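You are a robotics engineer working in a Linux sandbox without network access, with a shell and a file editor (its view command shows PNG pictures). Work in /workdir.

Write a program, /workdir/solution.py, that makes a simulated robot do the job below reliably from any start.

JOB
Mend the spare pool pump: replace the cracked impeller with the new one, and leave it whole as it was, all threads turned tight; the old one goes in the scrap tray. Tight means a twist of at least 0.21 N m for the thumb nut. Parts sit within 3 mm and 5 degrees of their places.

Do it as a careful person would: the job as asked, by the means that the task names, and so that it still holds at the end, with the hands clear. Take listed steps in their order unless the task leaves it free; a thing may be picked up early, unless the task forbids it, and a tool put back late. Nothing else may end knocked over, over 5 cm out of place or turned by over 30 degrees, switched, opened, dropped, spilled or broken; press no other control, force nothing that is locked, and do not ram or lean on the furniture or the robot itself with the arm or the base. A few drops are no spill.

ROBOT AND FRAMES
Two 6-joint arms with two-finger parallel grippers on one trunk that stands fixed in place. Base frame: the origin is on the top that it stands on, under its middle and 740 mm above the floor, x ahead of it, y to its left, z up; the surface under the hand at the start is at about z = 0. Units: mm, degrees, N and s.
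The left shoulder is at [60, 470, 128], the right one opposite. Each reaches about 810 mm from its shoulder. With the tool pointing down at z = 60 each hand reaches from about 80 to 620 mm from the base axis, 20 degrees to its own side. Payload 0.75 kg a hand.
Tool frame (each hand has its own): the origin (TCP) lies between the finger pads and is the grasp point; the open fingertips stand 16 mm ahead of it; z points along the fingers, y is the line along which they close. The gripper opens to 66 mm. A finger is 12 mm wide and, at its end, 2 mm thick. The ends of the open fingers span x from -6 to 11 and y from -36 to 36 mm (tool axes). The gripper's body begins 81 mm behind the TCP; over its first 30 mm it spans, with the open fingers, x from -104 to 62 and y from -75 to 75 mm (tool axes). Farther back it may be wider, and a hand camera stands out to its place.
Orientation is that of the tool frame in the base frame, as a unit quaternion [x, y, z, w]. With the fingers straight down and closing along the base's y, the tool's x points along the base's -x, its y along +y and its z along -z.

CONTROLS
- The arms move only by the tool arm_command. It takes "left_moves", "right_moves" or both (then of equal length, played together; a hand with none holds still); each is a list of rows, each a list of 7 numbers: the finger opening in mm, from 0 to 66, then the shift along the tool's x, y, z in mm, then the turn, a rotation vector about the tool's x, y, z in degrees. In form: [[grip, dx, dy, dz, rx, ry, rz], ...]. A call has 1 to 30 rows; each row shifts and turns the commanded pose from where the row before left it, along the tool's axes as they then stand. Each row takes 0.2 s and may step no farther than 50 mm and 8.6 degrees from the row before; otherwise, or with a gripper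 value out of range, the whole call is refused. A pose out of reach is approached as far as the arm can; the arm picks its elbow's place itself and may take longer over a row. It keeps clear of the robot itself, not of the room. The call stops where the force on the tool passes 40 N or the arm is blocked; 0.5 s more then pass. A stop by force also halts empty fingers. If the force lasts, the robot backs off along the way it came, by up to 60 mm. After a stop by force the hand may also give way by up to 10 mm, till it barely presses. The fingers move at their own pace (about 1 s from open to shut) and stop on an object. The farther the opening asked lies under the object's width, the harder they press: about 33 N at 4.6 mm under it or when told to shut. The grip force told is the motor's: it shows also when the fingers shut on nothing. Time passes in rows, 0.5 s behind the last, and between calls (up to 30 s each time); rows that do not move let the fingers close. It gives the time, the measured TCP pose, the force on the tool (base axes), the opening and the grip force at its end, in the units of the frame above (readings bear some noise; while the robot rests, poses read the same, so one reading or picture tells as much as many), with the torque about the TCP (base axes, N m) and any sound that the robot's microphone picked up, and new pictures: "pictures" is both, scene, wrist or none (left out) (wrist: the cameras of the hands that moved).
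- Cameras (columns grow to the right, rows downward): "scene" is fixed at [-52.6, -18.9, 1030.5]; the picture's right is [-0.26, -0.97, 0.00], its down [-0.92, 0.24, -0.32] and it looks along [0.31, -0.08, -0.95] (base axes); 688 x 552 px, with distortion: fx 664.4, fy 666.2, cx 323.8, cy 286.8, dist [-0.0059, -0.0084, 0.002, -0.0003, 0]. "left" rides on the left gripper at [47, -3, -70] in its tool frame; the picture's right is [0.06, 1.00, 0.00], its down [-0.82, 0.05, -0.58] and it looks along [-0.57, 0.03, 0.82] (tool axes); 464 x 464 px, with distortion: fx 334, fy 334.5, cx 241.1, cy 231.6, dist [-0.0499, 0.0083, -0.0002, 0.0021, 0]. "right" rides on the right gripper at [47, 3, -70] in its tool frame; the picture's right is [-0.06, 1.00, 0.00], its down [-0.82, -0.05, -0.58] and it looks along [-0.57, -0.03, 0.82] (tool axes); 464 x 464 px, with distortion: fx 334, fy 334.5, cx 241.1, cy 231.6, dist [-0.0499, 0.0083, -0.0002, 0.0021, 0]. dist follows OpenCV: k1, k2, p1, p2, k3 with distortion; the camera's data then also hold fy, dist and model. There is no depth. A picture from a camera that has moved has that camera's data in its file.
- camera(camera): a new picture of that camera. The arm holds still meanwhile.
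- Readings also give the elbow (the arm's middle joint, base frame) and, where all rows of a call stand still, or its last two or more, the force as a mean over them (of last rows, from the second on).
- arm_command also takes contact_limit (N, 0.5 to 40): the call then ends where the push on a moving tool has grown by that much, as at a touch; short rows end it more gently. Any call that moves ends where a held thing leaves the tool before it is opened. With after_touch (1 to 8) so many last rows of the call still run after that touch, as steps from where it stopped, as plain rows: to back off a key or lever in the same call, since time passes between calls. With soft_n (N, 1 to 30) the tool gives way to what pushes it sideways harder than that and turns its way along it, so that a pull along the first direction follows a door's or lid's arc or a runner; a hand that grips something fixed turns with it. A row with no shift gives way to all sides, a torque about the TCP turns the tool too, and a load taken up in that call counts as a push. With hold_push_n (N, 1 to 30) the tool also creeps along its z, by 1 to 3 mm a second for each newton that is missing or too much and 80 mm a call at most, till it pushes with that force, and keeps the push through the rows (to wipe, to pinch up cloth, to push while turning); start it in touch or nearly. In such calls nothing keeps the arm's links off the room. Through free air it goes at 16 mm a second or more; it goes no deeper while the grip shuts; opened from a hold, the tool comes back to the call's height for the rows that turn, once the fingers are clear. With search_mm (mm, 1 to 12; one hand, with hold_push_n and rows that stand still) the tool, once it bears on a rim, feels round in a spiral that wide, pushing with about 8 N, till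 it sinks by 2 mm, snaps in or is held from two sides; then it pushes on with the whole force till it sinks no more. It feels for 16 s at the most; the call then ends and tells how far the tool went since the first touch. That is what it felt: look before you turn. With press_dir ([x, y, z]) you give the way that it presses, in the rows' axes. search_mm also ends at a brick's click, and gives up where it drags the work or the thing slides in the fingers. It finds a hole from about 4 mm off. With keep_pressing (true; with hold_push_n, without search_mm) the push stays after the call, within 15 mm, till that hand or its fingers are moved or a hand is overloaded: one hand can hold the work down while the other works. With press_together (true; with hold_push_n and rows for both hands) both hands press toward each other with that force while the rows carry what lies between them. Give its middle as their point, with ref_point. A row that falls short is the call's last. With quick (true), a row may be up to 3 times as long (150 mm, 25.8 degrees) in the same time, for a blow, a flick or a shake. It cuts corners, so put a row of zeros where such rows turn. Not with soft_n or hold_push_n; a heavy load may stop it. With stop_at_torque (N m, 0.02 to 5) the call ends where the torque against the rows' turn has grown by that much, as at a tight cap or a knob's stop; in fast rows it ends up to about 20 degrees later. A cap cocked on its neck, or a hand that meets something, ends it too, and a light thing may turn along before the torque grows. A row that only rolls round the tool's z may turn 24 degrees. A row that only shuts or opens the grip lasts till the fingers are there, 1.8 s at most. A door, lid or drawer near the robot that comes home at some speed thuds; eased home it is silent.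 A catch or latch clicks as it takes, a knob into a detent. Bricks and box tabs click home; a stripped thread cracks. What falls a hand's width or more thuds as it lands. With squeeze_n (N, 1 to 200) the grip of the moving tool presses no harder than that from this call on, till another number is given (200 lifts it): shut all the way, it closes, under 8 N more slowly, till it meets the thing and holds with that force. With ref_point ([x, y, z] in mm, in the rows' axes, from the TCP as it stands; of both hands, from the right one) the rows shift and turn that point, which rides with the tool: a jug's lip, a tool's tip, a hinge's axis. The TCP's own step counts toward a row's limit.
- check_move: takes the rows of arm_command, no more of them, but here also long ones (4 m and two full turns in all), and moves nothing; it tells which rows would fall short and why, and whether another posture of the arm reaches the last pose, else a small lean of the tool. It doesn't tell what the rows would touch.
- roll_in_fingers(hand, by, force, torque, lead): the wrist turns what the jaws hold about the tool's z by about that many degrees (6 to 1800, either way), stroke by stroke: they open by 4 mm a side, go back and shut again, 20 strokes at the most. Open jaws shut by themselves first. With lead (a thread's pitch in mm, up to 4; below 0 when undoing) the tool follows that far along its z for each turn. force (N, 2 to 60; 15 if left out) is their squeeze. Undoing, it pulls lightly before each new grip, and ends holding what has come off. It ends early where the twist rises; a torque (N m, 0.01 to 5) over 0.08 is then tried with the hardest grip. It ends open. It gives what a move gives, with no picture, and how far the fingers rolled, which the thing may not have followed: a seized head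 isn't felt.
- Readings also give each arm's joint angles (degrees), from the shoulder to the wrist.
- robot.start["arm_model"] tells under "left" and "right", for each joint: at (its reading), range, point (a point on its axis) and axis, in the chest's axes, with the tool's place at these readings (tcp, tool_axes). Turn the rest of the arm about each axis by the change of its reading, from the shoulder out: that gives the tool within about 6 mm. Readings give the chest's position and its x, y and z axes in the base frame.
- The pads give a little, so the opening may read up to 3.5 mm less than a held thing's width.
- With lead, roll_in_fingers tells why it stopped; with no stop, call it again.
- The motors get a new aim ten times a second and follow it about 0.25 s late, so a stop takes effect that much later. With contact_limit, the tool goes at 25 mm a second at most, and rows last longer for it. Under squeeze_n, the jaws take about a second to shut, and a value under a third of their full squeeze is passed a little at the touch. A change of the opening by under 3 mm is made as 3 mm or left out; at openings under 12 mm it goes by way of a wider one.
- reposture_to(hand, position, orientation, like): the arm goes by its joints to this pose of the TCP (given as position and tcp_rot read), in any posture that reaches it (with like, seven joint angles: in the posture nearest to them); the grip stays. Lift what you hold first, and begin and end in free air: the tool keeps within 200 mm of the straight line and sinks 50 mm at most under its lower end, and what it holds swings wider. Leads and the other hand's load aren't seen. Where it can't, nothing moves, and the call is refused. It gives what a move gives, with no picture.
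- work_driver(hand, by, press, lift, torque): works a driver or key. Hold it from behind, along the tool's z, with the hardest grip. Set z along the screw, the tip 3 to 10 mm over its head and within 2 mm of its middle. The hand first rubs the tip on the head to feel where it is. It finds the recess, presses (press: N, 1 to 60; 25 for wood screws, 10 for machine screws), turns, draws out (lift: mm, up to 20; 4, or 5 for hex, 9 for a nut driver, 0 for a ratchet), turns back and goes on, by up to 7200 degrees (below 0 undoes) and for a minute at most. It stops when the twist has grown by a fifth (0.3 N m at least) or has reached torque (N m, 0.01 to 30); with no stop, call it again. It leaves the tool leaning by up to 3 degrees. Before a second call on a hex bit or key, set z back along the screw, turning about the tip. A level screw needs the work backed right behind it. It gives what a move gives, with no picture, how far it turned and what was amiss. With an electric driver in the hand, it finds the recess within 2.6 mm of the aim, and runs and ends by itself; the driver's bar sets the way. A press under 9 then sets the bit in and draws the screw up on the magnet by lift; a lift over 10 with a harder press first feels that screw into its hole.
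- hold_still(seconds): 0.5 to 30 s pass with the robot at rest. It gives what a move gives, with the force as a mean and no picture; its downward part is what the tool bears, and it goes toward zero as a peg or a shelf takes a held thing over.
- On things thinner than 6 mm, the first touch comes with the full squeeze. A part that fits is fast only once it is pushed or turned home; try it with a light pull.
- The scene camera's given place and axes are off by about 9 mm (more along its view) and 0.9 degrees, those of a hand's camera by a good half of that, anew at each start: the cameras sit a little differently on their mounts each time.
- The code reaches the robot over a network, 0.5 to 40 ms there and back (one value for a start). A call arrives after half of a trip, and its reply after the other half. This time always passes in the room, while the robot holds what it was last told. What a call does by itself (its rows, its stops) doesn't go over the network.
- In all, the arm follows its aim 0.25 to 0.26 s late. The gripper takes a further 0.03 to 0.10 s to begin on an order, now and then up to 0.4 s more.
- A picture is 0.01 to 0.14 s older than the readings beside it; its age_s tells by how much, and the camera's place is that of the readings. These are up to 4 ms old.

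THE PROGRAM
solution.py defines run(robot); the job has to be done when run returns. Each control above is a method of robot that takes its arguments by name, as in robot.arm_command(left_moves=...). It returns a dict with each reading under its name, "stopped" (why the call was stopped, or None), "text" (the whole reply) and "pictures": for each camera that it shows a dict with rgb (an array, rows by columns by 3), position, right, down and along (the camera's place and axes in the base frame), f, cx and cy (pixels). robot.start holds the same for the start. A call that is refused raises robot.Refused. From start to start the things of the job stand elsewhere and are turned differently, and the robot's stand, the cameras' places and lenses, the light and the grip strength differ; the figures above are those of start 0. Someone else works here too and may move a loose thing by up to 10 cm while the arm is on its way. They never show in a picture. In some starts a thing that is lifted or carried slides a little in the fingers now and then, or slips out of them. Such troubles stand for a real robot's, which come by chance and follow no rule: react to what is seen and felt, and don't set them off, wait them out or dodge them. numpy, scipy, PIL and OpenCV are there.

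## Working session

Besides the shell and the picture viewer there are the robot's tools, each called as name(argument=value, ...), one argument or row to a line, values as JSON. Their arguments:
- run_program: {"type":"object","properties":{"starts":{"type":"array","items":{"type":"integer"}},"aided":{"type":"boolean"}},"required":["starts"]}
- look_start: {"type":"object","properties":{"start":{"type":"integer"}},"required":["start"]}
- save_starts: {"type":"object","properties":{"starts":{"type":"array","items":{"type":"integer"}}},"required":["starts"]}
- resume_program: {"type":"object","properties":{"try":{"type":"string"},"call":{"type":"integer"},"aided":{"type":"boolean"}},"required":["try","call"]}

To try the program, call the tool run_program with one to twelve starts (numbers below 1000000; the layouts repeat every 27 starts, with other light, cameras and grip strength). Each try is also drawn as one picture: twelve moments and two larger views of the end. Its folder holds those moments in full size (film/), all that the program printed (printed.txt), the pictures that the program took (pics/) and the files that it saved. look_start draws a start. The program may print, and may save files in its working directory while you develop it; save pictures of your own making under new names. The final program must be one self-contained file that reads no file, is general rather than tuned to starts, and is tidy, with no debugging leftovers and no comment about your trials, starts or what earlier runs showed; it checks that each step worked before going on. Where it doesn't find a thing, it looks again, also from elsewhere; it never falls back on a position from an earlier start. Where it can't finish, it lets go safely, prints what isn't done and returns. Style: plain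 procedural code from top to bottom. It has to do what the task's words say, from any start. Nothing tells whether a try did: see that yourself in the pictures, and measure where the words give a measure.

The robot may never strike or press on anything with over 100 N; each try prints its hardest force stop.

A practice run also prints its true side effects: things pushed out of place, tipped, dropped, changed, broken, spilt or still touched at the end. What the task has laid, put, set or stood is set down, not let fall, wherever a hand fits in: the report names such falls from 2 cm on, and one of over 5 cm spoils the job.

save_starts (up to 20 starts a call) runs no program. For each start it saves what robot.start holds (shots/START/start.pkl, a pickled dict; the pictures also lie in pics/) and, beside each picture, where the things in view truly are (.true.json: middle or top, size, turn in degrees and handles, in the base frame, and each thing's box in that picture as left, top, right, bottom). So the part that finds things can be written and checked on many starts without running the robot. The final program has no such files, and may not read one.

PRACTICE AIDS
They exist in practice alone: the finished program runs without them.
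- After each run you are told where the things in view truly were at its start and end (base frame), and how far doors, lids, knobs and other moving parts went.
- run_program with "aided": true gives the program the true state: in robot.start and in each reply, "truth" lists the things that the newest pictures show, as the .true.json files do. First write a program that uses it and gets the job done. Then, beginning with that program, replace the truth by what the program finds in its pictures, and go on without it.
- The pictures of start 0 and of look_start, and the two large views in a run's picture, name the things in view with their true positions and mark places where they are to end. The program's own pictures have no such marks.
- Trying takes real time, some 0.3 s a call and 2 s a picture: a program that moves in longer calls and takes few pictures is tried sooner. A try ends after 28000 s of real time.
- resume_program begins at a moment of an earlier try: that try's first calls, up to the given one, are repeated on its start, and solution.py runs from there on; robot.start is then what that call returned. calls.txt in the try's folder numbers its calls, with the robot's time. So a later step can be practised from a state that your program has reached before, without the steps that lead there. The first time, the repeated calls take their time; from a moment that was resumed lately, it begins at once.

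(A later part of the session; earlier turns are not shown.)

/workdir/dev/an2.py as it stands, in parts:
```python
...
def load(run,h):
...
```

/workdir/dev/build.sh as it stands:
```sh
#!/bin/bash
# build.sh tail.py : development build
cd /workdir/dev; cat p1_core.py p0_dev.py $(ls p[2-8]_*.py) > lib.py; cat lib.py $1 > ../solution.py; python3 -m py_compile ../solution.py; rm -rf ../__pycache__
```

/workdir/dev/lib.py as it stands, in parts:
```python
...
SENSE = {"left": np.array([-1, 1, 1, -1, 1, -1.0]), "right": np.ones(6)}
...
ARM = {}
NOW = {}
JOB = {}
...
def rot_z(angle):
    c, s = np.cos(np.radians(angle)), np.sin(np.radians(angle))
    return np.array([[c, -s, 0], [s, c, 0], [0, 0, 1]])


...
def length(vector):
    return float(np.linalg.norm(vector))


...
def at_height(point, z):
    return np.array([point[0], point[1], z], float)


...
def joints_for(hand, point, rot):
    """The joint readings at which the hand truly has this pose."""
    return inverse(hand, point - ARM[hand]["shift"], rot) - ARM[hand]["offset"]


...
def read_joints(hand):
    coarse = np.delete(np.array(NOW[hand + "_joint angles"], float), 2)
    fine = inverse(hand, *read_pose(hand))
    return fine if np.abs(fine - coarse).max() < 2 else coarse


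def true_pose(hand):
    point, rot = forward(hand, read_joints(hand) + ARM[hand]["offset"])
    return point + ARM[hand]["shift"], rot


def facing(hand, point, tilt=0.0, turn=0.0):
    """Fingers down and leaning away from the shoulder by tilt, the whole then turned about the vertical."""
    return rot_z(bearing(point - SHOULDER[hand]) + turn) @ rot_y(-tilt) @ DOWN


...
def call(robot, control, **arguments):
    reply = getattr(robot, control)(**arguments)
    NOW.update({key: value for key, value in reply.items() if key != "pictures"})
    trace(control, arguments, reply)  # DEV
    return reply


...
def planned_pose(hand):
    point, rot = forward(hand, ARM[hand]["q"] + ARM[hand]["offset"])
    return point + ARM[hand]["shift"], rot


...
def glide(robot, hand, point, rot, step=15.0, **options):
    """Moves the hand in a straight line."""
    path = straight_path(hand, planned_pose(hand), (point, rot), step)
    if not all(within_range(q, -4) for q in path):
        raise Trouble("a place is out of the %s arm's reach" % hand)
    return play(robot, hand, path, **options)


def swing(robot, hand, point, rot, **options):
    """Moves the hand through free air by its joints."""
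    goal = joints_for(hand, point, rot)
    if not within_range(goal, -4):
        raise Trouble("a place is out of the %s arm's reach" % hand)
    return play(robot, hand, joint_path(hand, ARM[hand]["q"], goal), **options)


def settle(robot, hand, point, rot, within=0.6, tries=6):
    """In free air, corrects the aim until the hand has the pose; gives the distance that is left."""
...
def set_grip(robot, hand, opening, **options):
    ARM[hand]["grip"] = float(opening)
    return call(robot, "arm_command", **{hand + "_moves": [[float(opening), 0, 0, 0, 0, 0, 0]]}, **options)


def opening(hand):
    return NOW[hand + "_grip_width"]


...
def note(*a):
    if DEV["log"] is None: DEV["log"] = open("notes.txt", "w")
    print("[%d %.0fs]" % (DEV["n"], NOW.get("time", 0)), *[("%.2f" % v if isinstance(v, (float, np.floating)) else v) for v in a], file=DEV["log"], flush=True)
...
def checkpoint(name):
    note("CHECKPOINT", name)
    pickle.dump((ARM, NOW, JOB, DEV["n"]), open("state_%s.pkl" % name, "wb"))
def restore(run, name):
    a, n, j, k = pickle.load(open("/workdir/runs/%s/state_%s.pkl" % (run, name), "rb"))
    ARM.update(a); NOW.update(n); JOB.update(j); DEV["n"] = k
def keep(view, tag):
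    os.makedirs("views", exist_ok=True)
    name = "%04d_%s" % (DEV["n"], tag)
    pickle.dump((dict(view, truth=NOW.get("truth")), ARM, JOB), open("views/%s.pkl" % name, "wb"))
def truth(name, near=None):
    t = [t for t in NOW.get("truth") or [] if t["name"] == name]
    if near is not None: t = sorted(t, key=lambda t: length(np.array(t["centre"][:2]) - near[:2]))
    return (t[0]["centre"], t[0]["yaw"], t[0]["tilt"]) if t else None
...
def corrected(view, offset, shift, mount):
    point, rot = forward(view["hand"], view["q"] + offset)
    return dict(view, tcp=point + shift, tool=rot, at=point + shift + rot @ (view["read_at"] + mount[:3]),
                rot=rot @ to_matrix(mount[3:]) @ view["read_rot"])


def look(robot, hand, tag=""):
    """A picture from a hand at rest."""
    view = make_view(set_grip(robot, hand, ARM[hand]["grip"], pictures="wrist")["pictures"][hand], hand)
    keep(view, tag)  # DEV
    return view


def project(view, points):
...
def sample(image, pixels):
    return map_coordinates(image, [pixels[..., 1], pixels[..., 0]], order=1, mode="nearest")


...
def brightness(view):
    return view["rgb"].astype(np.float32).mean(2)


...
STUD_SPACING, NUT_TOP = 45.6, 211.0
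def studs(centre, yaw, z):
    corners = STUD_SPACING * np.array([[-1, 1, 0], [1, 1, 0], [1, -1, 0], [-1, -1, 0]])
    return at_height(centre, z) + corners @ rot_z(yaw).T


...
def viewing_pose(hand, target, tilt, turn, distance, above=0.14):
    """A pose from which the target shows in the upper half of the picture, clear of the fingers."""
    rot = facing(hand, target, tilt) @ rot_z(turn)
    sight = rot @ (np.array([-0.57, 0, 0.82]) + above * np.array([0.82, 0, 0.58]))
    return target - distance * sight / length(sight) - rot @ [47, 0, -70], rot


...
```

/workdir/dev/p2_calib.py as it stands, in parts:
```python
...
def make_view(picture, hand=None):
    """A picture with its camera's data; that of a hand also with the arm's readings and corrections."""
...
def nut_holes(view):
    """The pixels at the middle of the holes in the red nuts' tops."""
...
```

```bash
cd /workdir; cat > dev/tools.py <<'EOF'
import sys,glob; sys.path.insert(0,'/workdir/dev')
import lib
from lib import *
lib.note=lambda *a:print(*[("%.2f" % v if isinstance(v, (float, np.floating)) else v) for v in a])
from PIL import Image
def vload(f,state=None):
    v,A,J=pickle.load(open(f,'rb'))
    if state: A,_,J,_=pickle.load(open(state,'rb'))
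    ARM.update(A); JOB.update(J)
    if v['hand'] and state:
        a=A[v['hand']]; v=corrected(v,a['offset'],a['shift'],a['mount'])
    return v
def circ(c,r,z,n=72):
    t=np.linspace(0,2*np.pi,n); return at_height(c,z)+r*np.c_[np.cos(t),np.sin(t),0*t]
def draw(v,curves,scale=3,crop=None,gamma=1.0,dots=True):
    im=cv2.resize((255*(v['rgb']/255.)**gamma).astype(np.uint8),None,fx=scale,fy=scale,interpolation=cv2.INTER_CUBIC)
    cols=[(0,255,0),(0,255,255),(255,255,0),(255,0,255),(80,160,255),(255,128,0),(255,255,255)]
    for i,c in enumerate(curves):
        uv=(project(v,c)+0.5)*scale-0.5
        for u in uv:
            if np.all(np.abs(u)<5000): cv2.circle(im,(int(round(u[0])),int(round(u[1]))),1,cols[i%7],-1)
    if crop: im=im[crop[1]*scale:crop[3]*scale,crop[0]*scale:crop[2]*scale]
    return im
def save(ims,cols=3,name='/workdir/pics/m.png'):
    h=max(i.shape[0] for i in ims); w=max(i.shape[1] for i in ims)
    W=np.zeros((h*((len(ims)+cols-1)//cols),w*min(cols,len(ims)),3),np.uint8)
    for k,i in enumerate(ims): W[h*(k//cols):h*(k//cols)+i.shape[0],w*(k%cols):w*(k%cols)+i.shape[1]]=i
    Image.fromarray(W).save(name)
def fitcirc(vs,c,r,z,gamma=0.5,win=3,img=None,arc=None):
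    """refine r,z of a circle with known centre by edge strength over views"""
    G=[]
    for v in vs:
        g=gaussian_filter((img(v) if img else brightness(v)**gamma),0.8); G.append(np.hypot(*np.gradient(g)))
    best=[]
    for rr in r+np.arange(-win,win,0.2):
        for zz in z+np.arange(-win,win,0.2):
            best.append((sum(np.sqrt(sample(g,project(v,circ(c,rr,zz)))).mean() for v,g in zip(vs,G)),rr,zz))
    return np.array(max(best))
EOF
cat > dev/t1.py <<'EOF'
def run(robot):
    restore('008_start0','calib'); NOW.update(robot.start)
    h='left'; c=JOB['pump']
    for tilt,turn,d in ((45,0,140),(45,35,140),(55,-20,150)):
        p,R=viewing_pose(h,at_height(c,195),tilt,0,d,0.1); R=rot_z(turn)@R; p=at_height(c,0)+rot_z(turn)@(p-at_height(c,0))
        note(p,joints_for(h,p,R))
        swing(robot,h,at_height(p,270),R); glide(robot,h,p,R); look(robot,h,'side'); glide(robot,h,at_height(p,270),R)
    N=studs(c,JOB['yaw'],NUT_TOP)
    p=N[0]+[0,0,4]; R=facing(h,p)
    ARM[h]['grip']=44
    swing(robot,h,p+[0,0,45],R); glide(robot,h,p+[0,0,22],R); settle(robot,h,p+[0,0,22],R); glide(robot,h,p,R,step=6,rest=1); look(robot,h,'around')
    checkpoint('around')
    set_grip(robot,h,0); v=look(robot,h,'grip'); note('open',opening(h),NOW[h+'_grip_force'],true_pose(h)[0]-p,truth('thumb nut',p))
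    for i in range(8):
        r=call(robot,'roll_in_fingers',hand=h,by=-360,force=25,lead=-1.0)
        v=look(robot,h,'rolled'); note('open',opening(h),NOW[h+'_grip_force'],true_pose(h)[0]-p,read_joints(h),truth('thumb nut',p))
        if opening(h)<33: break
EOF
dev/build.sh t1.py
```

```text
(no output)
```

resume_program(
  try="runs/008_start0",
  call=18,
  aided=true,
)

```text
start 0: the program ran to its end; ended at 121 s after 20 calls; force stops 0; side effects: spare nut1 is still touched; picture: runs/009_start0/film.png
truly, at the start (base frame, mm): new impeller middle [168.0, -18.0, 16.0], turned -116.0 degrees; pump diffuser middle [277.0, 106.0, 161.0], turned -90.0 degrees; pump housing middle [264.0, 106.0, 181.0], turned -90.0 degrees; thumb nut middle [232.0, 152.0, 202.0], turned -90.0 degrees; thumb nut middle [323.0, 152.0, 202.0], turned -90.0 degrees; thumb nut middle [232.0, 61.0, 202.0], turned -90.0 degrees; thumb nut middle [323.0, 61.0, 202.0], turned -90.0 degrees; cracked impeller middle [277.0, 106.0, 158.0], turned -90.0 degrees; spare scrap top [257.0, -244.0, 4.0], turned -90.0 degrees; scrap tray middle [257.0, -244.0, 15.0], turned -90.0 degrees; leaflet middle [478.0, -194.0, 133.0], turned -95.0 degrees
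truly, at the end (base frame, mm): new impeller middle [168.0, -18.0, 16.0], turned -116.0 degrees; pump diffuser middle [277.0, 106.0, 161.0], turned -90.0 degrees; pump housing middle [264.0, 106.0, 181.0], turned -90.0 degrees; thumb nut middle [232.0, 152.0, 202.0], turned -120.0 degrees; thumb nut middle [323.0, 152.0, 202.0], turned -90.0 degrees; thumb nut middle [232.0, 61.0, 202.0], turned -90.0 degrees; thumb nut middle [323.0, 61.0, 202.0], turned -90.0 degrees; cracked impeller middle [277.0, 106.0, 158.0], turned -90.0 degrees; spare scrap top [257.0, -244.0, 4.0], turned -90.0 degrees; scrap tray middle [257.0, -244.0, 15.0], turned -90.0 degrees; leaflet middle [478.0, -194.0, 133.0], turned -95.0 degrees
```

```bash
cd /workdir; r=$(ls -d runs/009*); echo $r; cut -c1-330 $r/notes.txt; ls $r/views
```

```text
runs/009_start0
[18 28s] [253.84 156.3  217.17] [ 58.29 -23.54 126.48   3.34  31.16   4.34]
[22 34s] [233.46 132.67 217.17] [ 81.16 -12.39 116.67 -42.18  56.64  81.7 ]
[26 39s] [267.94 175.71 208.86] [ 37.52 -22.85 132.93  62.51  38.11 -74.63]
[32 49s] settle 0 [ 0.1  -0.26 -0.6 ] [ 0.22 -0.01  0.26] [-0.07 -0.17  0.09  0.12 -0.1  -0.33]
[34 52s] CHECKPOINT around
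[36 54s] open 28.80 32.80 [ 0.37 -0.08  0.06] ([232.0, 152.0, 202.0], -90.0, 0)
[37 120s] TEXT roll_in_fingers fingers rolled: -331.0 | strokes: 4
[38 121s] open 28.20 33.60 [ 0.26 -0.66  1.08] [ 60.68  -0.29  92.35   3.72  86.87 175.11] ([232.0, 152.0, 202.0], -120.0, 0)
0021_side.pkl
0025_side.pkl
0029_side.pkl
0034_around.pkl
0036_grip.pkl
0038_rolled.pkl
```

```bash
cd /workdir; python3 - <<'EOF'
import sys; sys.path.insert(0,'/workdir/dev')
from tools import *
F=sorted(glob.glob('runs/009_start0/views/*')); vs=[vload(f) for f in F]
cal=[vload(f,'runs/008_start0/state_calib.pkl') for f in sorted(glob.glob('runs/008_start0/views/*'))]
c=JOB['pump']; N=studs(c,JOB['yaw'],211)
A=vs[:3]+cal
for nm,cc,r,z in (('neck out',c,20,224),('neck in',c,13,224),('body top',c,53,196),('plate',c,77,138)): print(nm,fitcirc(A,cc,r,z,win=4))
for z in (211,199): print('nut',[fitcirc(vs[:3],n,15,z,win=2,img=lambda v:v['rgb'][...,0].astype(float)) for n in N[[0,1,3]]])
cur=[circ(c,20,224),circ(c,53,196),circ(N[0],15,211,40),circ(N[0],15,199,40),circ(N[1],15,199,40),circ(N[1],9,192,30)]
save([draw(v,cur if i<3 else [],scale=2,gamma=0.6,crop=(40,40,440,340)) for i,v in enumerate([vs[0],vs[1],vs[3],vs[4]])],2)
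EOF
```

```text
neck out [ 15.46  16.   224.  ]
neck in [ 15.72  15.8  224.  ]
body top [ 10.43  54.2  192.  ]
plate [  8.27  77.8  137.2 ]
nut [array([ 11.5,  15. , 211.2]), array([  8.67,  15.  , 210.8 ]), array([  7.35,  13.6 , 210.8 ])]
nut [array([  8.28,  14.6 , 197.8 ]), array([  5.18,  14.6 , 197.  ]), array([  7.45,  16.6 , 198.8 ])]
```

View /workdir/pics/m.png

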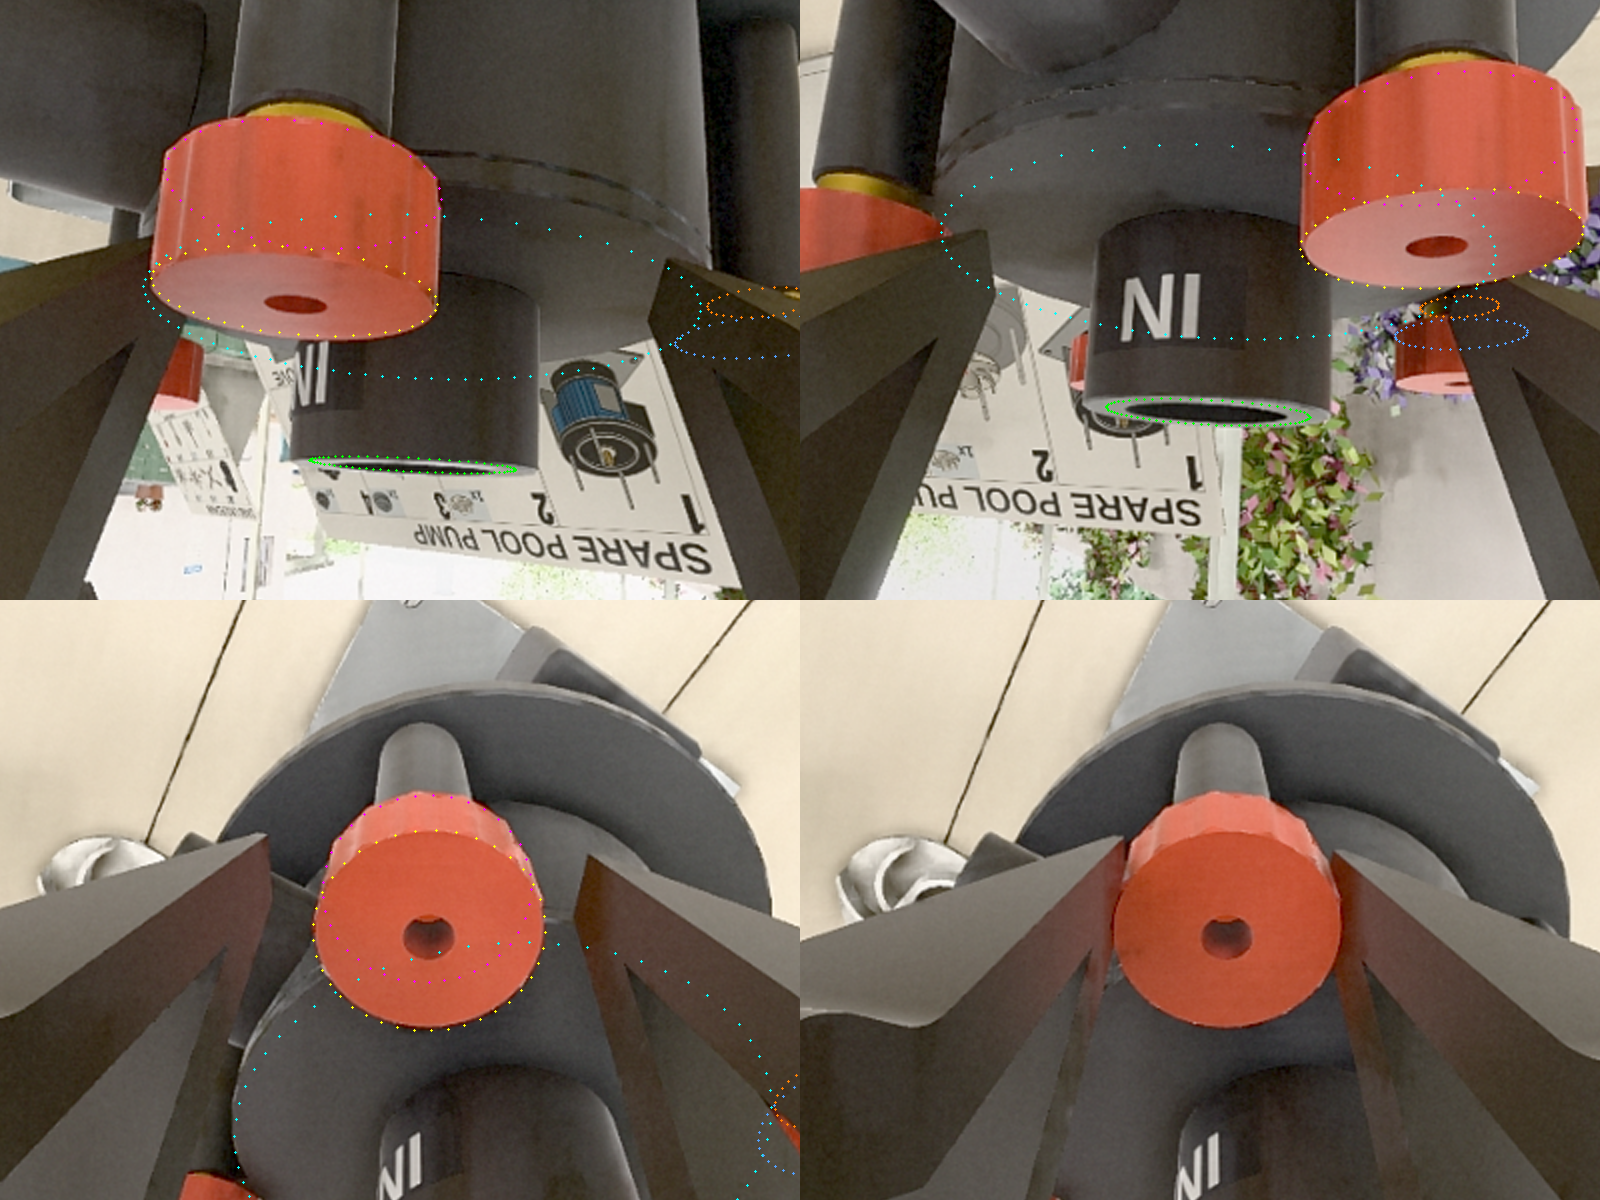

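```bash
cd /workdir; cat > dev/t1.py <<'EOF'
def roll(robot,h,deg,grip,pre=None,post=None,**kw):
    n=int(np.ceil(abs(deg)/24)); rows=[[grip,0,0,0,0,0,deg/n]]*n
    if pre is not None: rows=[[pre,0,0,0,0,0,0]]+rows
    if post is not None: rows=rows+[[post,0,0,0,0,0,0]]
    r=call(robot,'arm_command',**{h+'_moves':[[float(x) for x in r] for r in rows]},**kw)
    a=ARM[h]; a['aim']=(a['aim'][0],a['aim'][1]@rot_z(deg)); a['q']=a['q']+[0,0,0,0,0,deg*SENSE[h][5]]; a['grip']=rows[-1][0]
    return r
def run(robot):
    restore('009_start0','around'); NOW.update(robot.start)
    h='left'; c=JOB['pump']; N=studs(c,JOB['yaw'],NUT_TOP)
    p=N[0]+[0,0,1]; R=facing(h,p)
    glide(robot,h,p,R)
    roll(robot,h,165+ARM[h]['q'][5],40,post=0)
    for i in range(16):
        t=time.time()
        roll(robot,h,-330,0); note('turned',opening(h),true_pose(h)[0]-p,read_joints(h)[5],NOW[h+'_ft_force'],NOW[h+'_torque'])
        p0,R0=planned_pose(h); z0=true_pose(h)[0][2]
        glide(robot,h,p0+[0,0,6],R0,step=3); dz=true_pose(h)[0][2]-z0
        r=set_grip(robot,h,0,pictures='wrist'); v=make_view(r['pictures'][h],h); keep(v,'pull')
        hole=nut_holes(v); t_=[t for t in NOW['truth'] if t['name']=='thumb nut' and length(np.array(t['centre'][:2])-p[:2])<20]
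        note('   pull',dz,NOW[h+'_ft_force'],t_[0]['centre'],t_[0]['yaw'],t_[0]['tilt'],t_[0]['foot_top_z'],'real',time.time()-t)
        if dz>3.5: break
        p=p+[0,0,0.92]
        glide(robot,h,p,R0)
        roll(robot,h,330,40,pre=40,post=0)
    checkpoint('free')
    glide(robot,h,p0+[0,0,30],R0,step=5); look(robot,h,'up'); note(truth('thumb nut',p))
EOF
dev/build.sh t1.py
```

```text
(no output)
```

resume_program(
  try="runs/009_start0",
  call=34,
  aided=true,
)

```text
start 0: the program ran to its end; ended at 126 s after 37 calls; force stops 0; side effects: spare nut1 is still touched; picture: runs/010_start0/film.png
truly, at the start (base frame, mm): new impeller middle [168.0, -18.0, 16.0], turned -116.0 degrees; pump diffuser middle [277.0, 106.0, 161.0], turned -90.0 degrees; pump housing middle [264.0, 106.0, 181.0], turned -90.0 degrees; thumb nut middle [232.0, 152.0, 202.0], turned -90.0 degrees; thumb nut middle [323.0, 152.0, 202.0], turned -90.0 degrees; thumb nut middle [232.0, 61.0, 202.0], turned -90.0 degrees; thumb nut middle [323.0, 61.0, 202.0], turned -90.0 degrees; cracked impeller middle [277.0, 106.0, 158.0], turned -90.0 degrees; spare scrap top [257.0, -244.0, 4.0], turned -90.0 degrees; scrap tray middle [257.0, -244.0, 15.0], turned -90.0 degrees; leaflet middle [478.0, -194.0, 133.0], turned -95.0 degrees
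truly, at the end (base frame, mm): new impeller middle [168.0, -18.0, 16.0], turned -116.0 degrees; pump diffuser middle [277.0, 106.0, 161.0], turned -90.0 degrees; pump housing middle [264.0, 106.0, 181.0], turned -90.0 degrees; thumb nut middle [232.0, 152.0, 238.0], turned 52.0 degrees; thumb nut middle [323.0, 152.0, 202.0], turned -90.0 degrees; thumb nut middle [232.0, 61.0, 202.0], turned -90.0 degrees; thumb nut middle [323.0, 61.0, 202.0], turned -90.0 degrees; cracked impeller middle [277.0, 106.0, 158.0], turned -90.0 degrees; spare scrap top [257.0, -244.0, 4.0], turned -90.0 degrees; scrap tray middle [257.0, -244.0, 15.0], turned -90.0 degrees; leaflet middle [478.0, -194.0, 133.0], turned -95.0 degrees
```

```bash
cd /workdir; r=$(ls -d runs/010*); echo $r; cut -c1-230 $r/notes.txt; tail -3 runs/009_start0/calls.txt; head -3 runs/009_start0/calls.txt
```

```text
runs/010_start0
[37 59s] turned 28.20 [0.13 0.16 0.5 ] 163.82 [2.4, -5.8, 3.7] [0.07, -0.22, -0.13]
[39 61s]    pull 0.23 [-1.3, -2.1, -18.0] [232.0, 152.0, 202.0] -121.00 0 [193.0, 212.0] real 10.09
[42 70s] turned 28.20 [ 0.03  0.77 -1.3 ] 163.80 [-1.9, 1.9, 0.3] [-0.2, -0.37, -0.08]
[44 72s]    pull 0.19 [-2.2, 2.1, -18.9] [232.0, 152.0, 203.0] -154.00 0 [194.0, 213.0] real 9.88
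[47 80s] turned 28.20 [-0.18  1.48 -1.53] 163.32 [1.5, -2.0, 2.8] [-0.1, -0.14, -0.12]
[49 82s]    pull 0.23 [-1.8, 3.1, -21.3] [232.0, 152.0, 204.0] 174.00 0 [195.0, 214.0] real 7.19
[52 91s] turned 27.90 [ 0.04  0.76 -1.54] 163.33 [0.6, -4.3, 3.3] [-0.08, -0.32, -0.06]
[54 93s]    pull 0.21 [-1.4, 2.8, -22.6] [232.0, 152.0, 205.0] 144.00 0 [196.0, 215.0] real 6.24
[57 101s] turned 27.90 [ 0.04  0.86 -1.57] 163.38 [0.1, -0.3, 0.0] [-0.13, -0.25, -0.06]
[59 103s]    pull 0.21 [-2.0, 2.6, -22.1] [232.0, 152.0, 206.0] 113.00 0 [197.0, 216.0] real 6.16
[62 112s] turned 27.90 [ 0.04  0.66 -1.71] 163.34 [2.2, -5.8, 3.2] [0.02, -0.12, -0.1]
[64 114s]    pull 0.22 [-2.6, 2.4, -23.3] [232.0, 152.0, 207.0] 83.00 0 [197.0, 217.0] real 6.19
[67 122s] turned 27.90 [ 0.16  0.44 -1.6 ] 163.53 [2.2, -4.5, 1.3] [-0.11, 0.03, -0.07]
[69 124s]    pull 6.92 [0.5, -1.0, -3.7] [232.0, 152.0, 215.0] 52.00 1 [205.0, 224.0] real 5.71
[69 124s] CHECKPOINT free
[71 126s] ([232.0, 152.0, 238.0], 52.0, 1)
36 53.6 s arm_command
37 119.8 s roll_in_fingers
38 121.2 s arm_command
1 2.6 s arm_command
2 3.3 s arm_command
3 5.7 s arm_command
```

```bash
cd /workdir; python3 - <<'EOF'
s=open('dev/t1.py').read()
s=s[:s.index('def run')]+'''def run(robot):
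    restore('009_start0','around'); NOW.update(robot.start)
    h='left'; c=JOB['pump']; N=studs(c,JOB['yaw'],NUT_TOP)
    p=N[0]+[0,0,1]; R=facing(h,p)
    glide(robot,h,p,R)
    def show(tag,pic=True):
        r=call(robot,'arm_command',left_moves=[[ARM[h]['grip'],0,0,0,0,0,0]]*3,**({'pictures':'wrist'} if pic else {}))
        t_=[t for t in NOW['truth'] if t['name']=='thumb nut' and length(np.array(t['centre'][:2])-p[:2])<20]
        note(tag,'q7 %.1f lag %.1f'%(-read_joints(h)[5],-(ARM[h]['q'][5]-read_joints(h)[5])),'Tz',NOW[h+'_torque'][2],'w',opening(h),'gf',NOW[h+'_grip_force'],'yaw',t_[0]['yaw'] if pic else '')
    set_grip(robot,h,0); show('grip')
    for i in range(8): roll(robot,h,-2,0); show('undo',i%2)
    roll(robot,h,-60,0); show('undone')
    roll(robot,h,50,0); show('back')
    for i in range(24): roll(robot,h,3,0); show('do up',i%2)
    roll(robot,h,40,0); show('far')
    roll(robot,h,40,0); show('far')
    for i in range(10): roll(robot,h,-2,0); show('undo',i%2)
'''
open('dev/t2.py','w').write(s)
EOF
dev/build.sh t2.py
```

```text
(no output)
```

resume_program(
  try="runs/009_start0",
  call=34,
  aided=true,
)

```text
start 0: the program ran to its end; ended at 143 s after 95 calls; force stops 0; side effects: spare nut1 is still touched; picture: runs/011_start0/film.png
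truly, at the start (base frame, mm): new impeller middle [168.0, -18.0, 16.0], turned -116.0 degrees; pump diffuser middle [277.0, 106.0, 161.0], turned -90.0 degrees; pump housing middle [264.0, 106.0, 181.0], turned -90.0 degrees; thumb nut middle [232.0, 152.0, 202.0], turned -90.0 degrees; thumb nut middle [323.0, 152.0, 202.0], turned -90.0 degrees; thumb nut middle [232.0, 61.0, 202.0], turned -90.0 degrees; thumb nut middle [323.0, 61.0, 202.0], turned -90.0 degrees; cracked impeller middle [277.0, 106.0, 158.0], turned -90.0 degrees; spare scrap top [257.0, -244.0, 4.0], turned -90.0 degrees; scrap tray middle [257.0, -244.0, 15.0], turned -90.0 degrees; leaflet middle [478.0, -194.0, 133.0], turned -95.0 degrees
truly, at the end (base frame, mm): new impeller middle [168.0, -18.0, 16.0], turned -116.0 degrees; pump diffuser middle [277.0, 106.0, 161.0], turned -90.0 degrees; pump housing middle [264.0, 106.0, 181.0], turned -90.0 degrees; thumb nut middle [232.0, 152.0, 202.0], turned -116.0 degrees; thumb nut middle [323.0, 152.0, 201.0], turned -90.0 degrees; thumb nut middle [232.0, 61.0, 201.0], turned -90.0 degrees; thumb nut middle [323.0, 61.0, 202.0], turned -90.0 degrees; cracked impeller middle [277.0, 106.0, 158.0], turned -90.0 degrees; spare scrap top [257.0, -244.0, 4.0], turned -90.0 degrees; scrap tray middle [257.0, -244.0, 15.0], turned -90.0 degrees; leaflet middle [478.0, -194.0, 133.0], turned -95.0 degrees
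```

```bash
cd /workdir; r=$(ls -d runs/011*); cut -c1-230 $r/notes.txt | cut -d' ' -f3-
```

```text
grip q7 -3.7 lag -0.6 Tz 0.01 w 28.80 gf 33.10 yaw -90.00
undo q7 -5.0 lag -1.4 Tz -0.27 w 28.80 gf 32.60 yaw 
undo q7 -7.2 lag -1.1 Tz -0.26 w 28.80 gf 32.80 yaw -86.00
undo q7 -9.3 lag -1.1 Tz -0.23 w 28.80 gf 32.50 yaw 
undo q7 -11.4 lag -0.9 Tz -0.22 w 28.80 gf 33.00 yaw -82.00
undo q7 -13.4 lag -0.9 Tz -0.20 w 28.80 gf 32.70 yaw 
undo q7 -15.7 lag -0.7 Tz -0.18 w 28.80 gf 33.10 yaw -78.00
undo q7 -17.2 lag -1.1 Tz -0.15 w 28.80 gf 32.80 yaw 
undo q7 -19.6 lag -0.7 Tz -0.13 w 28.80 gf 33.00 yaw -74.00
undone q7 -79.5 lag -0.9 Tz -0.12 w 28.80 gf 33.00 yaw -14.00
back q7 -30.2 lag -0.1 Tz 0.12 w 28.80 gf 33.30 yaw -64.00
do up q7 -27.1 lag -0.2 Tz 0.11 w 28.80 gf 32.70 yaw 
do up q7 -24.0 lag -0.3 Tz 0.14 w 28.80 gf 33.10 yaw -70.00
do up q7 -21.0 lag -0.3 Tz 0.13 w 28.80 gf 32.60 yaw 
do up q7 -18.1 lag -0.3 Tz 0.11 w 28.80 gf 33.10 yaw -75.00
do up q7 -14.9 lag -0.4 Tz 0.17 w 28.80 gf 32.70 yaw 
do up q7 -12.2 lag -0.1 Tz 0.20 w 28.80 gf 33.30 yaw -81.00
do up q7 -9.2 lag -0.1 Tz 0.24 w 28.80 gf 32.90 yaw 
do up q7 -6.3 lag -0.1 Tz 0.25 w 28.80 gf 33.20 yaw -87.00
do up q7 -3.5 lag 0.1 Tz 0.33 w 28.80 gf 32.80 yaw 
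do up q7 -0.6 lag 0.3 Tz 0.34 w 28.80 gf 33.20 yaw -92.00
do up q7 2.6 lag 0.0 Tz 0.41 w 28.60 gf 33.10 yaw 
do up q7 5.5 lag 0.2 Tz 0.23 w 28.60 gf 32.90 yaw -93.00
do up q7 8.6 lag 0.1 Tz 0.23 w 28.20 gf 32.70 yaw 
do up q7 11.5 lag 0.2 Tz 0.34 w 27.90 gf 33.20 yaw -93.00
do up q7 14.2 lag 0.4 Tz 0.41 w 27.90 gf 32.80 yaw 
do up q7 17.6 lag 0.1 Tz 0.37 w 27.90 gf 32.70 yaw -98.00
do up q7 20.4 lag 0.2 Tz 0.39 w 27.90 gf 33.00 yaw 
do up q7 23.4 lag 0.3 Tz 0.40 w 27.90 gf 33.20 yaw -102.00
do up q7 26.2 lag 0.5 Tz 0.47 w 28.20 gf 33.20 yaw 
do up q7 29.7 lag 0.0 Tz 0.48 w 28.20 gf 33.60 yaw -106.00
do up q7 32.2 lag 0.4 Tz 0.48 w 28.20 gf 33.00 yaw 
do up q7 35.5 lag 0.1 Tz 0.48 w 28.40 gf 32.80 yaw -108.00
do up q7 38.6 lag 0.0 Tz 0.47 w 28.60 gf 32.80 yaw 
do up q7 41.8 lag -0.2 Tz 0.30 w 28.40 gf 33.10 yaw -109.00
far q7 81.3 lag 0.4 Tz 0.42 w 24.90 gf 32.90 yaw -116.00
far q7 122.1 lag -0.4 Tz 0.17 w 10.30 gf 32.60 yaw -116.00
undo q7 120.8 lag -1.1 Tz -0.03 w 7.00 gf 33.60 yaw 
STOPPED arm_command stopped in row 1 (left hand): the held thing left the tool; the commanded pose is now the measured one
undo q7 118.5 lag -0.9 Tz 0.04 w 0.00 gf 25.70 yaw -116.00
undo q7 116.5 lag -0.9 Tz -0.06 w 0.00 gf 26.00 yaw 
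undo q7 115.0 lag -1.3 Tz -0.07 w 0.00 gf 25.90 yaw -116.00
undo q7 113.2 lag -1.5 Tz -0.10 w 0.00 gf 25.40 yaw 
undo q7 111.4 lag -1.7 Tz -0.06 w 0.00 gf 26.20 yaw -116.00
undo q7 109.0 lag -1.3 Tz -0.07 w 0.00 gf 25.60 yaw 
undo q7 106.9 lag -1.3 Tz -0.07 w 0.00 gf 26.00 yaw -116.00
undo q7 105.1 lag -1.4 Tz -0.11 w 0.00 gf 25.80 yaw 
undo q7 103.1 lag -1.4 Tz -0.08 w 0.00 gf 25.20 yaw -116.00
```

```bash
cd /workdir; ls; ls dev runs; cat dev/p1_core.py
```

```text
dev
pics
runs
shots
solution.py
start0
dev:
an1.py
an2.py
an3.py
an4.py
base0.py
base1.py
build.sh
kin.py
lib.py
mont.py
p0_dev.py
p1_core.py
p2_calib.py
t1.py
t2.py
tools.py

runs:
003_start3
004_start3
004_start5
004_start8
005_start4
006_start0
006_start12
006_start6
006_start9
007_start0
007_start2
008_start0
008_start2
009_start0
010_start0
011_start0
"""Replaces the cracked impeller of the pool pump."""
import cv2
import numpy as np
from scipy.ndimage import gaussian_filter, map_coordinates
from scipy.optimize import least_squares
from scipy.spatial.transform import Rotation

# The arms: links in mm, joints in degrees (the third of the seven read joints is rigid and left out).
SIDE = {"left": 1, "right": -1}
SHOULDER = {h: np.array([60.0, 470.0 * s, 128.0]) for h, s in SIDE.items()}
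SENSE = {"left": np.array([-1, 1, 1, -1, 1, -1.0]), "right": np.ones(6)}
UPPER_ARM, FOREARM, HAND, ELBOW_BEND = 305.8, 300.0, 199.65, 11.25
JOINT_LOW = np.array([-170, -100, 30, -100, 5, -171.0])
JOINT_HIGH = np.array([170, 66, 170, 100, 122, 171.0])
FRICTION = np.array([0.25, 0.58, 0.38, 0.1, 0.15, 0.27])
DOWN = np.diag([-1.0, 1.0, -1.0])
UP = np.array([0.0, 0.0, 1.0])
FINGERTIP = 15.7

ARM = {}
NOW = {}
JOB = {}


class Trouble(Exception):
    """A step can't be finished."""


# ---------------------------------------------------------------- kinematics

def rot_y(angle):
    c, s = np.cos(np.radians(angle)), np.sin(np.radians(angle))
    return np.array([[c, 0, s], [0, 1, 0], [-s, 0, c]])


def rot_z(angle):
    c, s = np.cos(np.radians(angle)), np.sin(np.radians(angle))
    return np.array([[c, -s, 0], [s, c, 0], [0, 0, 1]])


def to_vector(rot):
    return Rotation.from_matrix(rot).as_rotvec(degrees=True)


def to_matrix(vector):
    return Rotation.from_rotvec(vector, degrees=True).as_matrix()


def length(vector):
    return float(np.linalg.norm(vector))


def bearing(vector):
    return float(np.degrees(np.arctan2(vector[1], vector[0])))


def wrap(angle, period=360):
    return (angle + period / 2) % period - period / 2


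def at_height(point, z):
    return np.array([point[0], point[1], z], float)


def forward(hand, q):
    a = q * SENSE[hand]
    plane = rot_z(a[0])
    fore = plane @ rot_y(a[1] + a[2])
    rot = fore @ rot_z(a[3]) @ rot_y(a[4]) @ rot_z(a[5])
    upper = (plane @ rot_y(a[1] + ELBOW_BEND))[:, 2]
    return SHOULDER[hand] + UPPER_ARM * upper + FOREARM * fore[:, 2] + HAND * rot[:, 2], rot


def inverse(hand, point, rot):
    """The elbow-up joints for a pose; a pose too far away gives the stretched arm."""
    w = point - HAND * rot[:, 2] - SHOULDER[hand]
    c = np.clip((w @ w - UPPER_ARM ** 2 - FOREARM ** 2) / (2 * UPPER_ARM * FOREARM), -1, 1)
    bend = np.arccos(c)
    lean = np.arctan2(np.hypot(w[0], w[1]), w[2]) - np.arctan2(FOREARM * np.sin(bend), UPPER_ARM + FOREARM * c)
    arm = [bearing(w), np.degrees(lean) - ELBOW_BEND, np.degrees(bend) + ELBOW_BEND]
    m = (rot_z(arm[0]) @ rot_y(arm[1] + arm[2])).T @ rot
    wrist = [np.arctan2(m[1, 2], m[0, 2]), np.arccos(np.clip(m[2, 2], -1, 1)), np.arctan2(m[2, 1], -m[2, 0])]
    return np.r_[arm, np.degrees(wrist)] * SENSE[hand]


def joints_for(hand, point, rot):
    """The joint readings at which the hand truly has this pose."""
    return inverse(hand, point - ARM[hand]["shift"], rot) - ARM[hand]["offset"]


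def within_range(q, margin=0.0):
    return bool(np.all(q >= JOINT_LOW + margin) and np.all(q <= JOINT_HIGH - margin / 3))


def reaches(hand, point, rot, margin=0.0):
    return within_range(joints_for(hand, point, rot), margin)


def read_pose(hand):
    return np.array(NOW[hand + "_position"], float), Rotation.from_quat(NOW[hand + "_tcp_rot"]).as_matrix()


def read_joints(hand):
    coarse = np.delete(np.array(NOW[hand + "_joint angles"], float), 2)
    fine = inverse(hand, *read_pose(hand))
    return fine if np.abs(fine - coarse).max() < 2 else coarse


def true_pose(hand):
    point, rot = forward(hand, read_joints(hand) + ARM[hand]["offset"])
    return point + ARM[hand]["shift"], rot


def facing(hand, point, tilt=0.0, turn=0.0):
    """Fingers down and leaning away from the shoulder by tilt, the whole then turned about the vertical."""
    return rot_z(bearing(point - SHOULDER[hand]) + turn) @ rot_y(-tilt) @ DOWN


def sag(q):
    """How far each joint's aim has to lead it to bear the arm's weight."""
    tool = 0.08 * np.sin(np.radians(q[1] + q[2] + q[4]))
    fore = 0.45 * np.sin(np.radians(q[1] + q[2])) + tool
    upper = 0.75 * np.sin(np.radians(q[1] + ELBOW_BEND)) + fore
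    return np.array([0, -1.37 * upper, -1.05 * fore, 0, -3 * tool - 0.1, 0])


# ---------------------------------------------------------------- motion

def call(robot, control, **arguments):
    reply = getattr(robot, control)(**arguments)
    NOW.update({key: value for key, value in reply.items() if key != "pictures"})
    trace(control, arguments, reply)  # DEV
    return reply


def adopt_pose(hand, slack=None):
    """Takes up where a control that moves by itself, or a stop, has left the arm."""
    arm, q = ARM[hand], read_joints(hand)
    arm["q"] = q
    if slack is None:
        arm["lean"] = np.zeros(6)
        arm["aim"] = forward(hand, q + sag(q) + arm["bias"])
    else:
        arm["aim"] = read_pose(hand)


def play(robot, hand, path, grips=None, rest=0, **options):
    """Takes the joints through path, a row for each, with the aims led by sag and friction."""
    arm = ARM[hand]
    rows, states = [], []
    (point, rot), last, lean = arm["aim"], arm["q"], arm["lean"]
    for i, q in enumerate(path):
        lean = np.clip(lean + (q - last) / 0.04, -1, 1)
        aim = forward(hand, q + sag(q) + arm["friction"] * lean + arm["bias"])
        turn = to_vector(rot.T @ aim[1])
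        parts = int(max(length(aim[0] - point) / 49, length(turn) / 8.5)) + 1
        shift = (aim[0] - point) / parts
        grip = arm["grip"] if grips is None else grips[i]
        for _ in range(parts):
            rows.append([float(v) for v in (grip, *(rot.T @ shift), *(turn / parts))])
            point, rot = point + shift, rot @ to_matrix(turn / parts)
            states.append(((point, rot), q, lean))
        last = q
    arm["grip"] = rows[-1][0]
    rows += [[arm["grip"], 0, 0, 0, 0, 0, 0]] * rest
    states += states[-1:] * rest
    pictures = options.pop("pictures", None)
    calls = (len(rows) + 29) // 30
    for part in np.array_split(np.arange(len(rows)), calls):
        if pictures and part[-1] == len(rows) - 1:
            options["pictures"] = pictures
        reply = call(robot, "arm_command", **{hand + "_moves": [rows[i] for i in part]}, **options)
        if reply["stopped"]:
            adopt_pose(hand, slack=True)
            break
        arm["aim"], arm["q"], arm["lean"] = states[part[-1]]
    return reply


def joint_path(hand, start, goal, step=40.0):
    """Joint settings from start to goal that ease in and out, none farther apart than a row allows."""
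    for count in range(1, 200):
        shares = np.linspace(0, 1, count + 1)
        path = [start + (goal - start) * s for s in 0.6 * shares + 0.4 * (3 * shares ** 2 - 2 * shares ** 3)]
        poses = [forward(hand, q) for q in path]
        if all(length(b[0] - a[0]) <= step and length(to_vector(a[1].T @ b[1])) <= 7.5
               for a, b in zip(poses, poses[1:])):
            break
    return path[1:]


def planned_pose(hand):
    point, rot = forward(hand, ARM[hand]["q"] + ARM[hand]["offset"])
    return point + ARM[hand]["shift"], rot


def straight_path(hand, start, goal, step):
    turn = to_vector(start[1].T @ goal[1])
    count = int(max(length(goal[0] - start[0]) / step, length(turn) / 7)) + 1
    return [joints_for(hand, start[0] + (goal[0] - start[0]) * s, start[1] @ to_matrix(turn * s))
            for s in np.linspace(0, 1, count + 1)[1:]]


def glide(robot, hand, point, rot, step=15.0, **options):
    """Moves the hand in a straight line."""
    path = straight_path(hand, planned_pose(hand), (point, rot), step)
    if not all(within_range(q, -4) for q in path):
        raise Trouble("a place is out of the %s arm's reach" % hand)
    return play(robot, hand, path, **options)


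def swing(robot, hand, point, rot, **options):
    """Moves the hand through free air by its joints."""
    goal = joints_for(hand, point, rot)
    if not within_range(goal, -4):
        raise Trouble("a place is out of the %s arm's reach" % hand)
    return play(robot, hand, joint_path(hand, ARM[hand]["q"], goal), **options)


def settle(robot, hand, point, rot, within=0.6, tries=6):
    """In free air, corrects the aim until the hand has the pose; gives the distance that is left."""
    arm, goal = ARM[hand], joints_for(hand, point, rot)
    for attempt in range(tries + 1):
        q = read_joints(hand)
        arm["bias"] = np.clip(arm["bias"] + (arm["q"] - q) * (1.0 if attempt == 0 else 0.8), -4, 4)
        arm["q"] = q
        now, now_rot = true_pose(hand)
        miss = max(length((now - point) * [1, 1, 0.5]), length(to_vector(now_rot.T @ rot)) * 0.7)
        note("settle", attempt, now - point, to_vector(now_rot @ rot.T), arm["bias"])  # DEV
        if miss < within or attempt == tries:
            return miss
        play(robot, hand, [np.where(np.abs(goal - q) > 0.04, goal, q)], rest=1)


def set_grip(robot, hand, opening, **options):
    ARM[hand]["grip"] = float(opening)
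    return call(robot, "arm_command", **{hand + "_moves": [[float(opening), 0, 0, 0, 0, 0, 0]]}, **options)


def opening(hand):
    return NOW[hand + "_grip_width"]


def start_arms(robot):
    NOW.update(robot.start)
    for hand in SIDE:
        ARM[hand] = {"offset": np.zeros(6), "shift": np.zeros(3), "mount": np.zeros(6), "bias": np.zeros(6),
                     "friction": FRICTION.copy(), "grip": 66.0}
        adopt_pose(hand)
```

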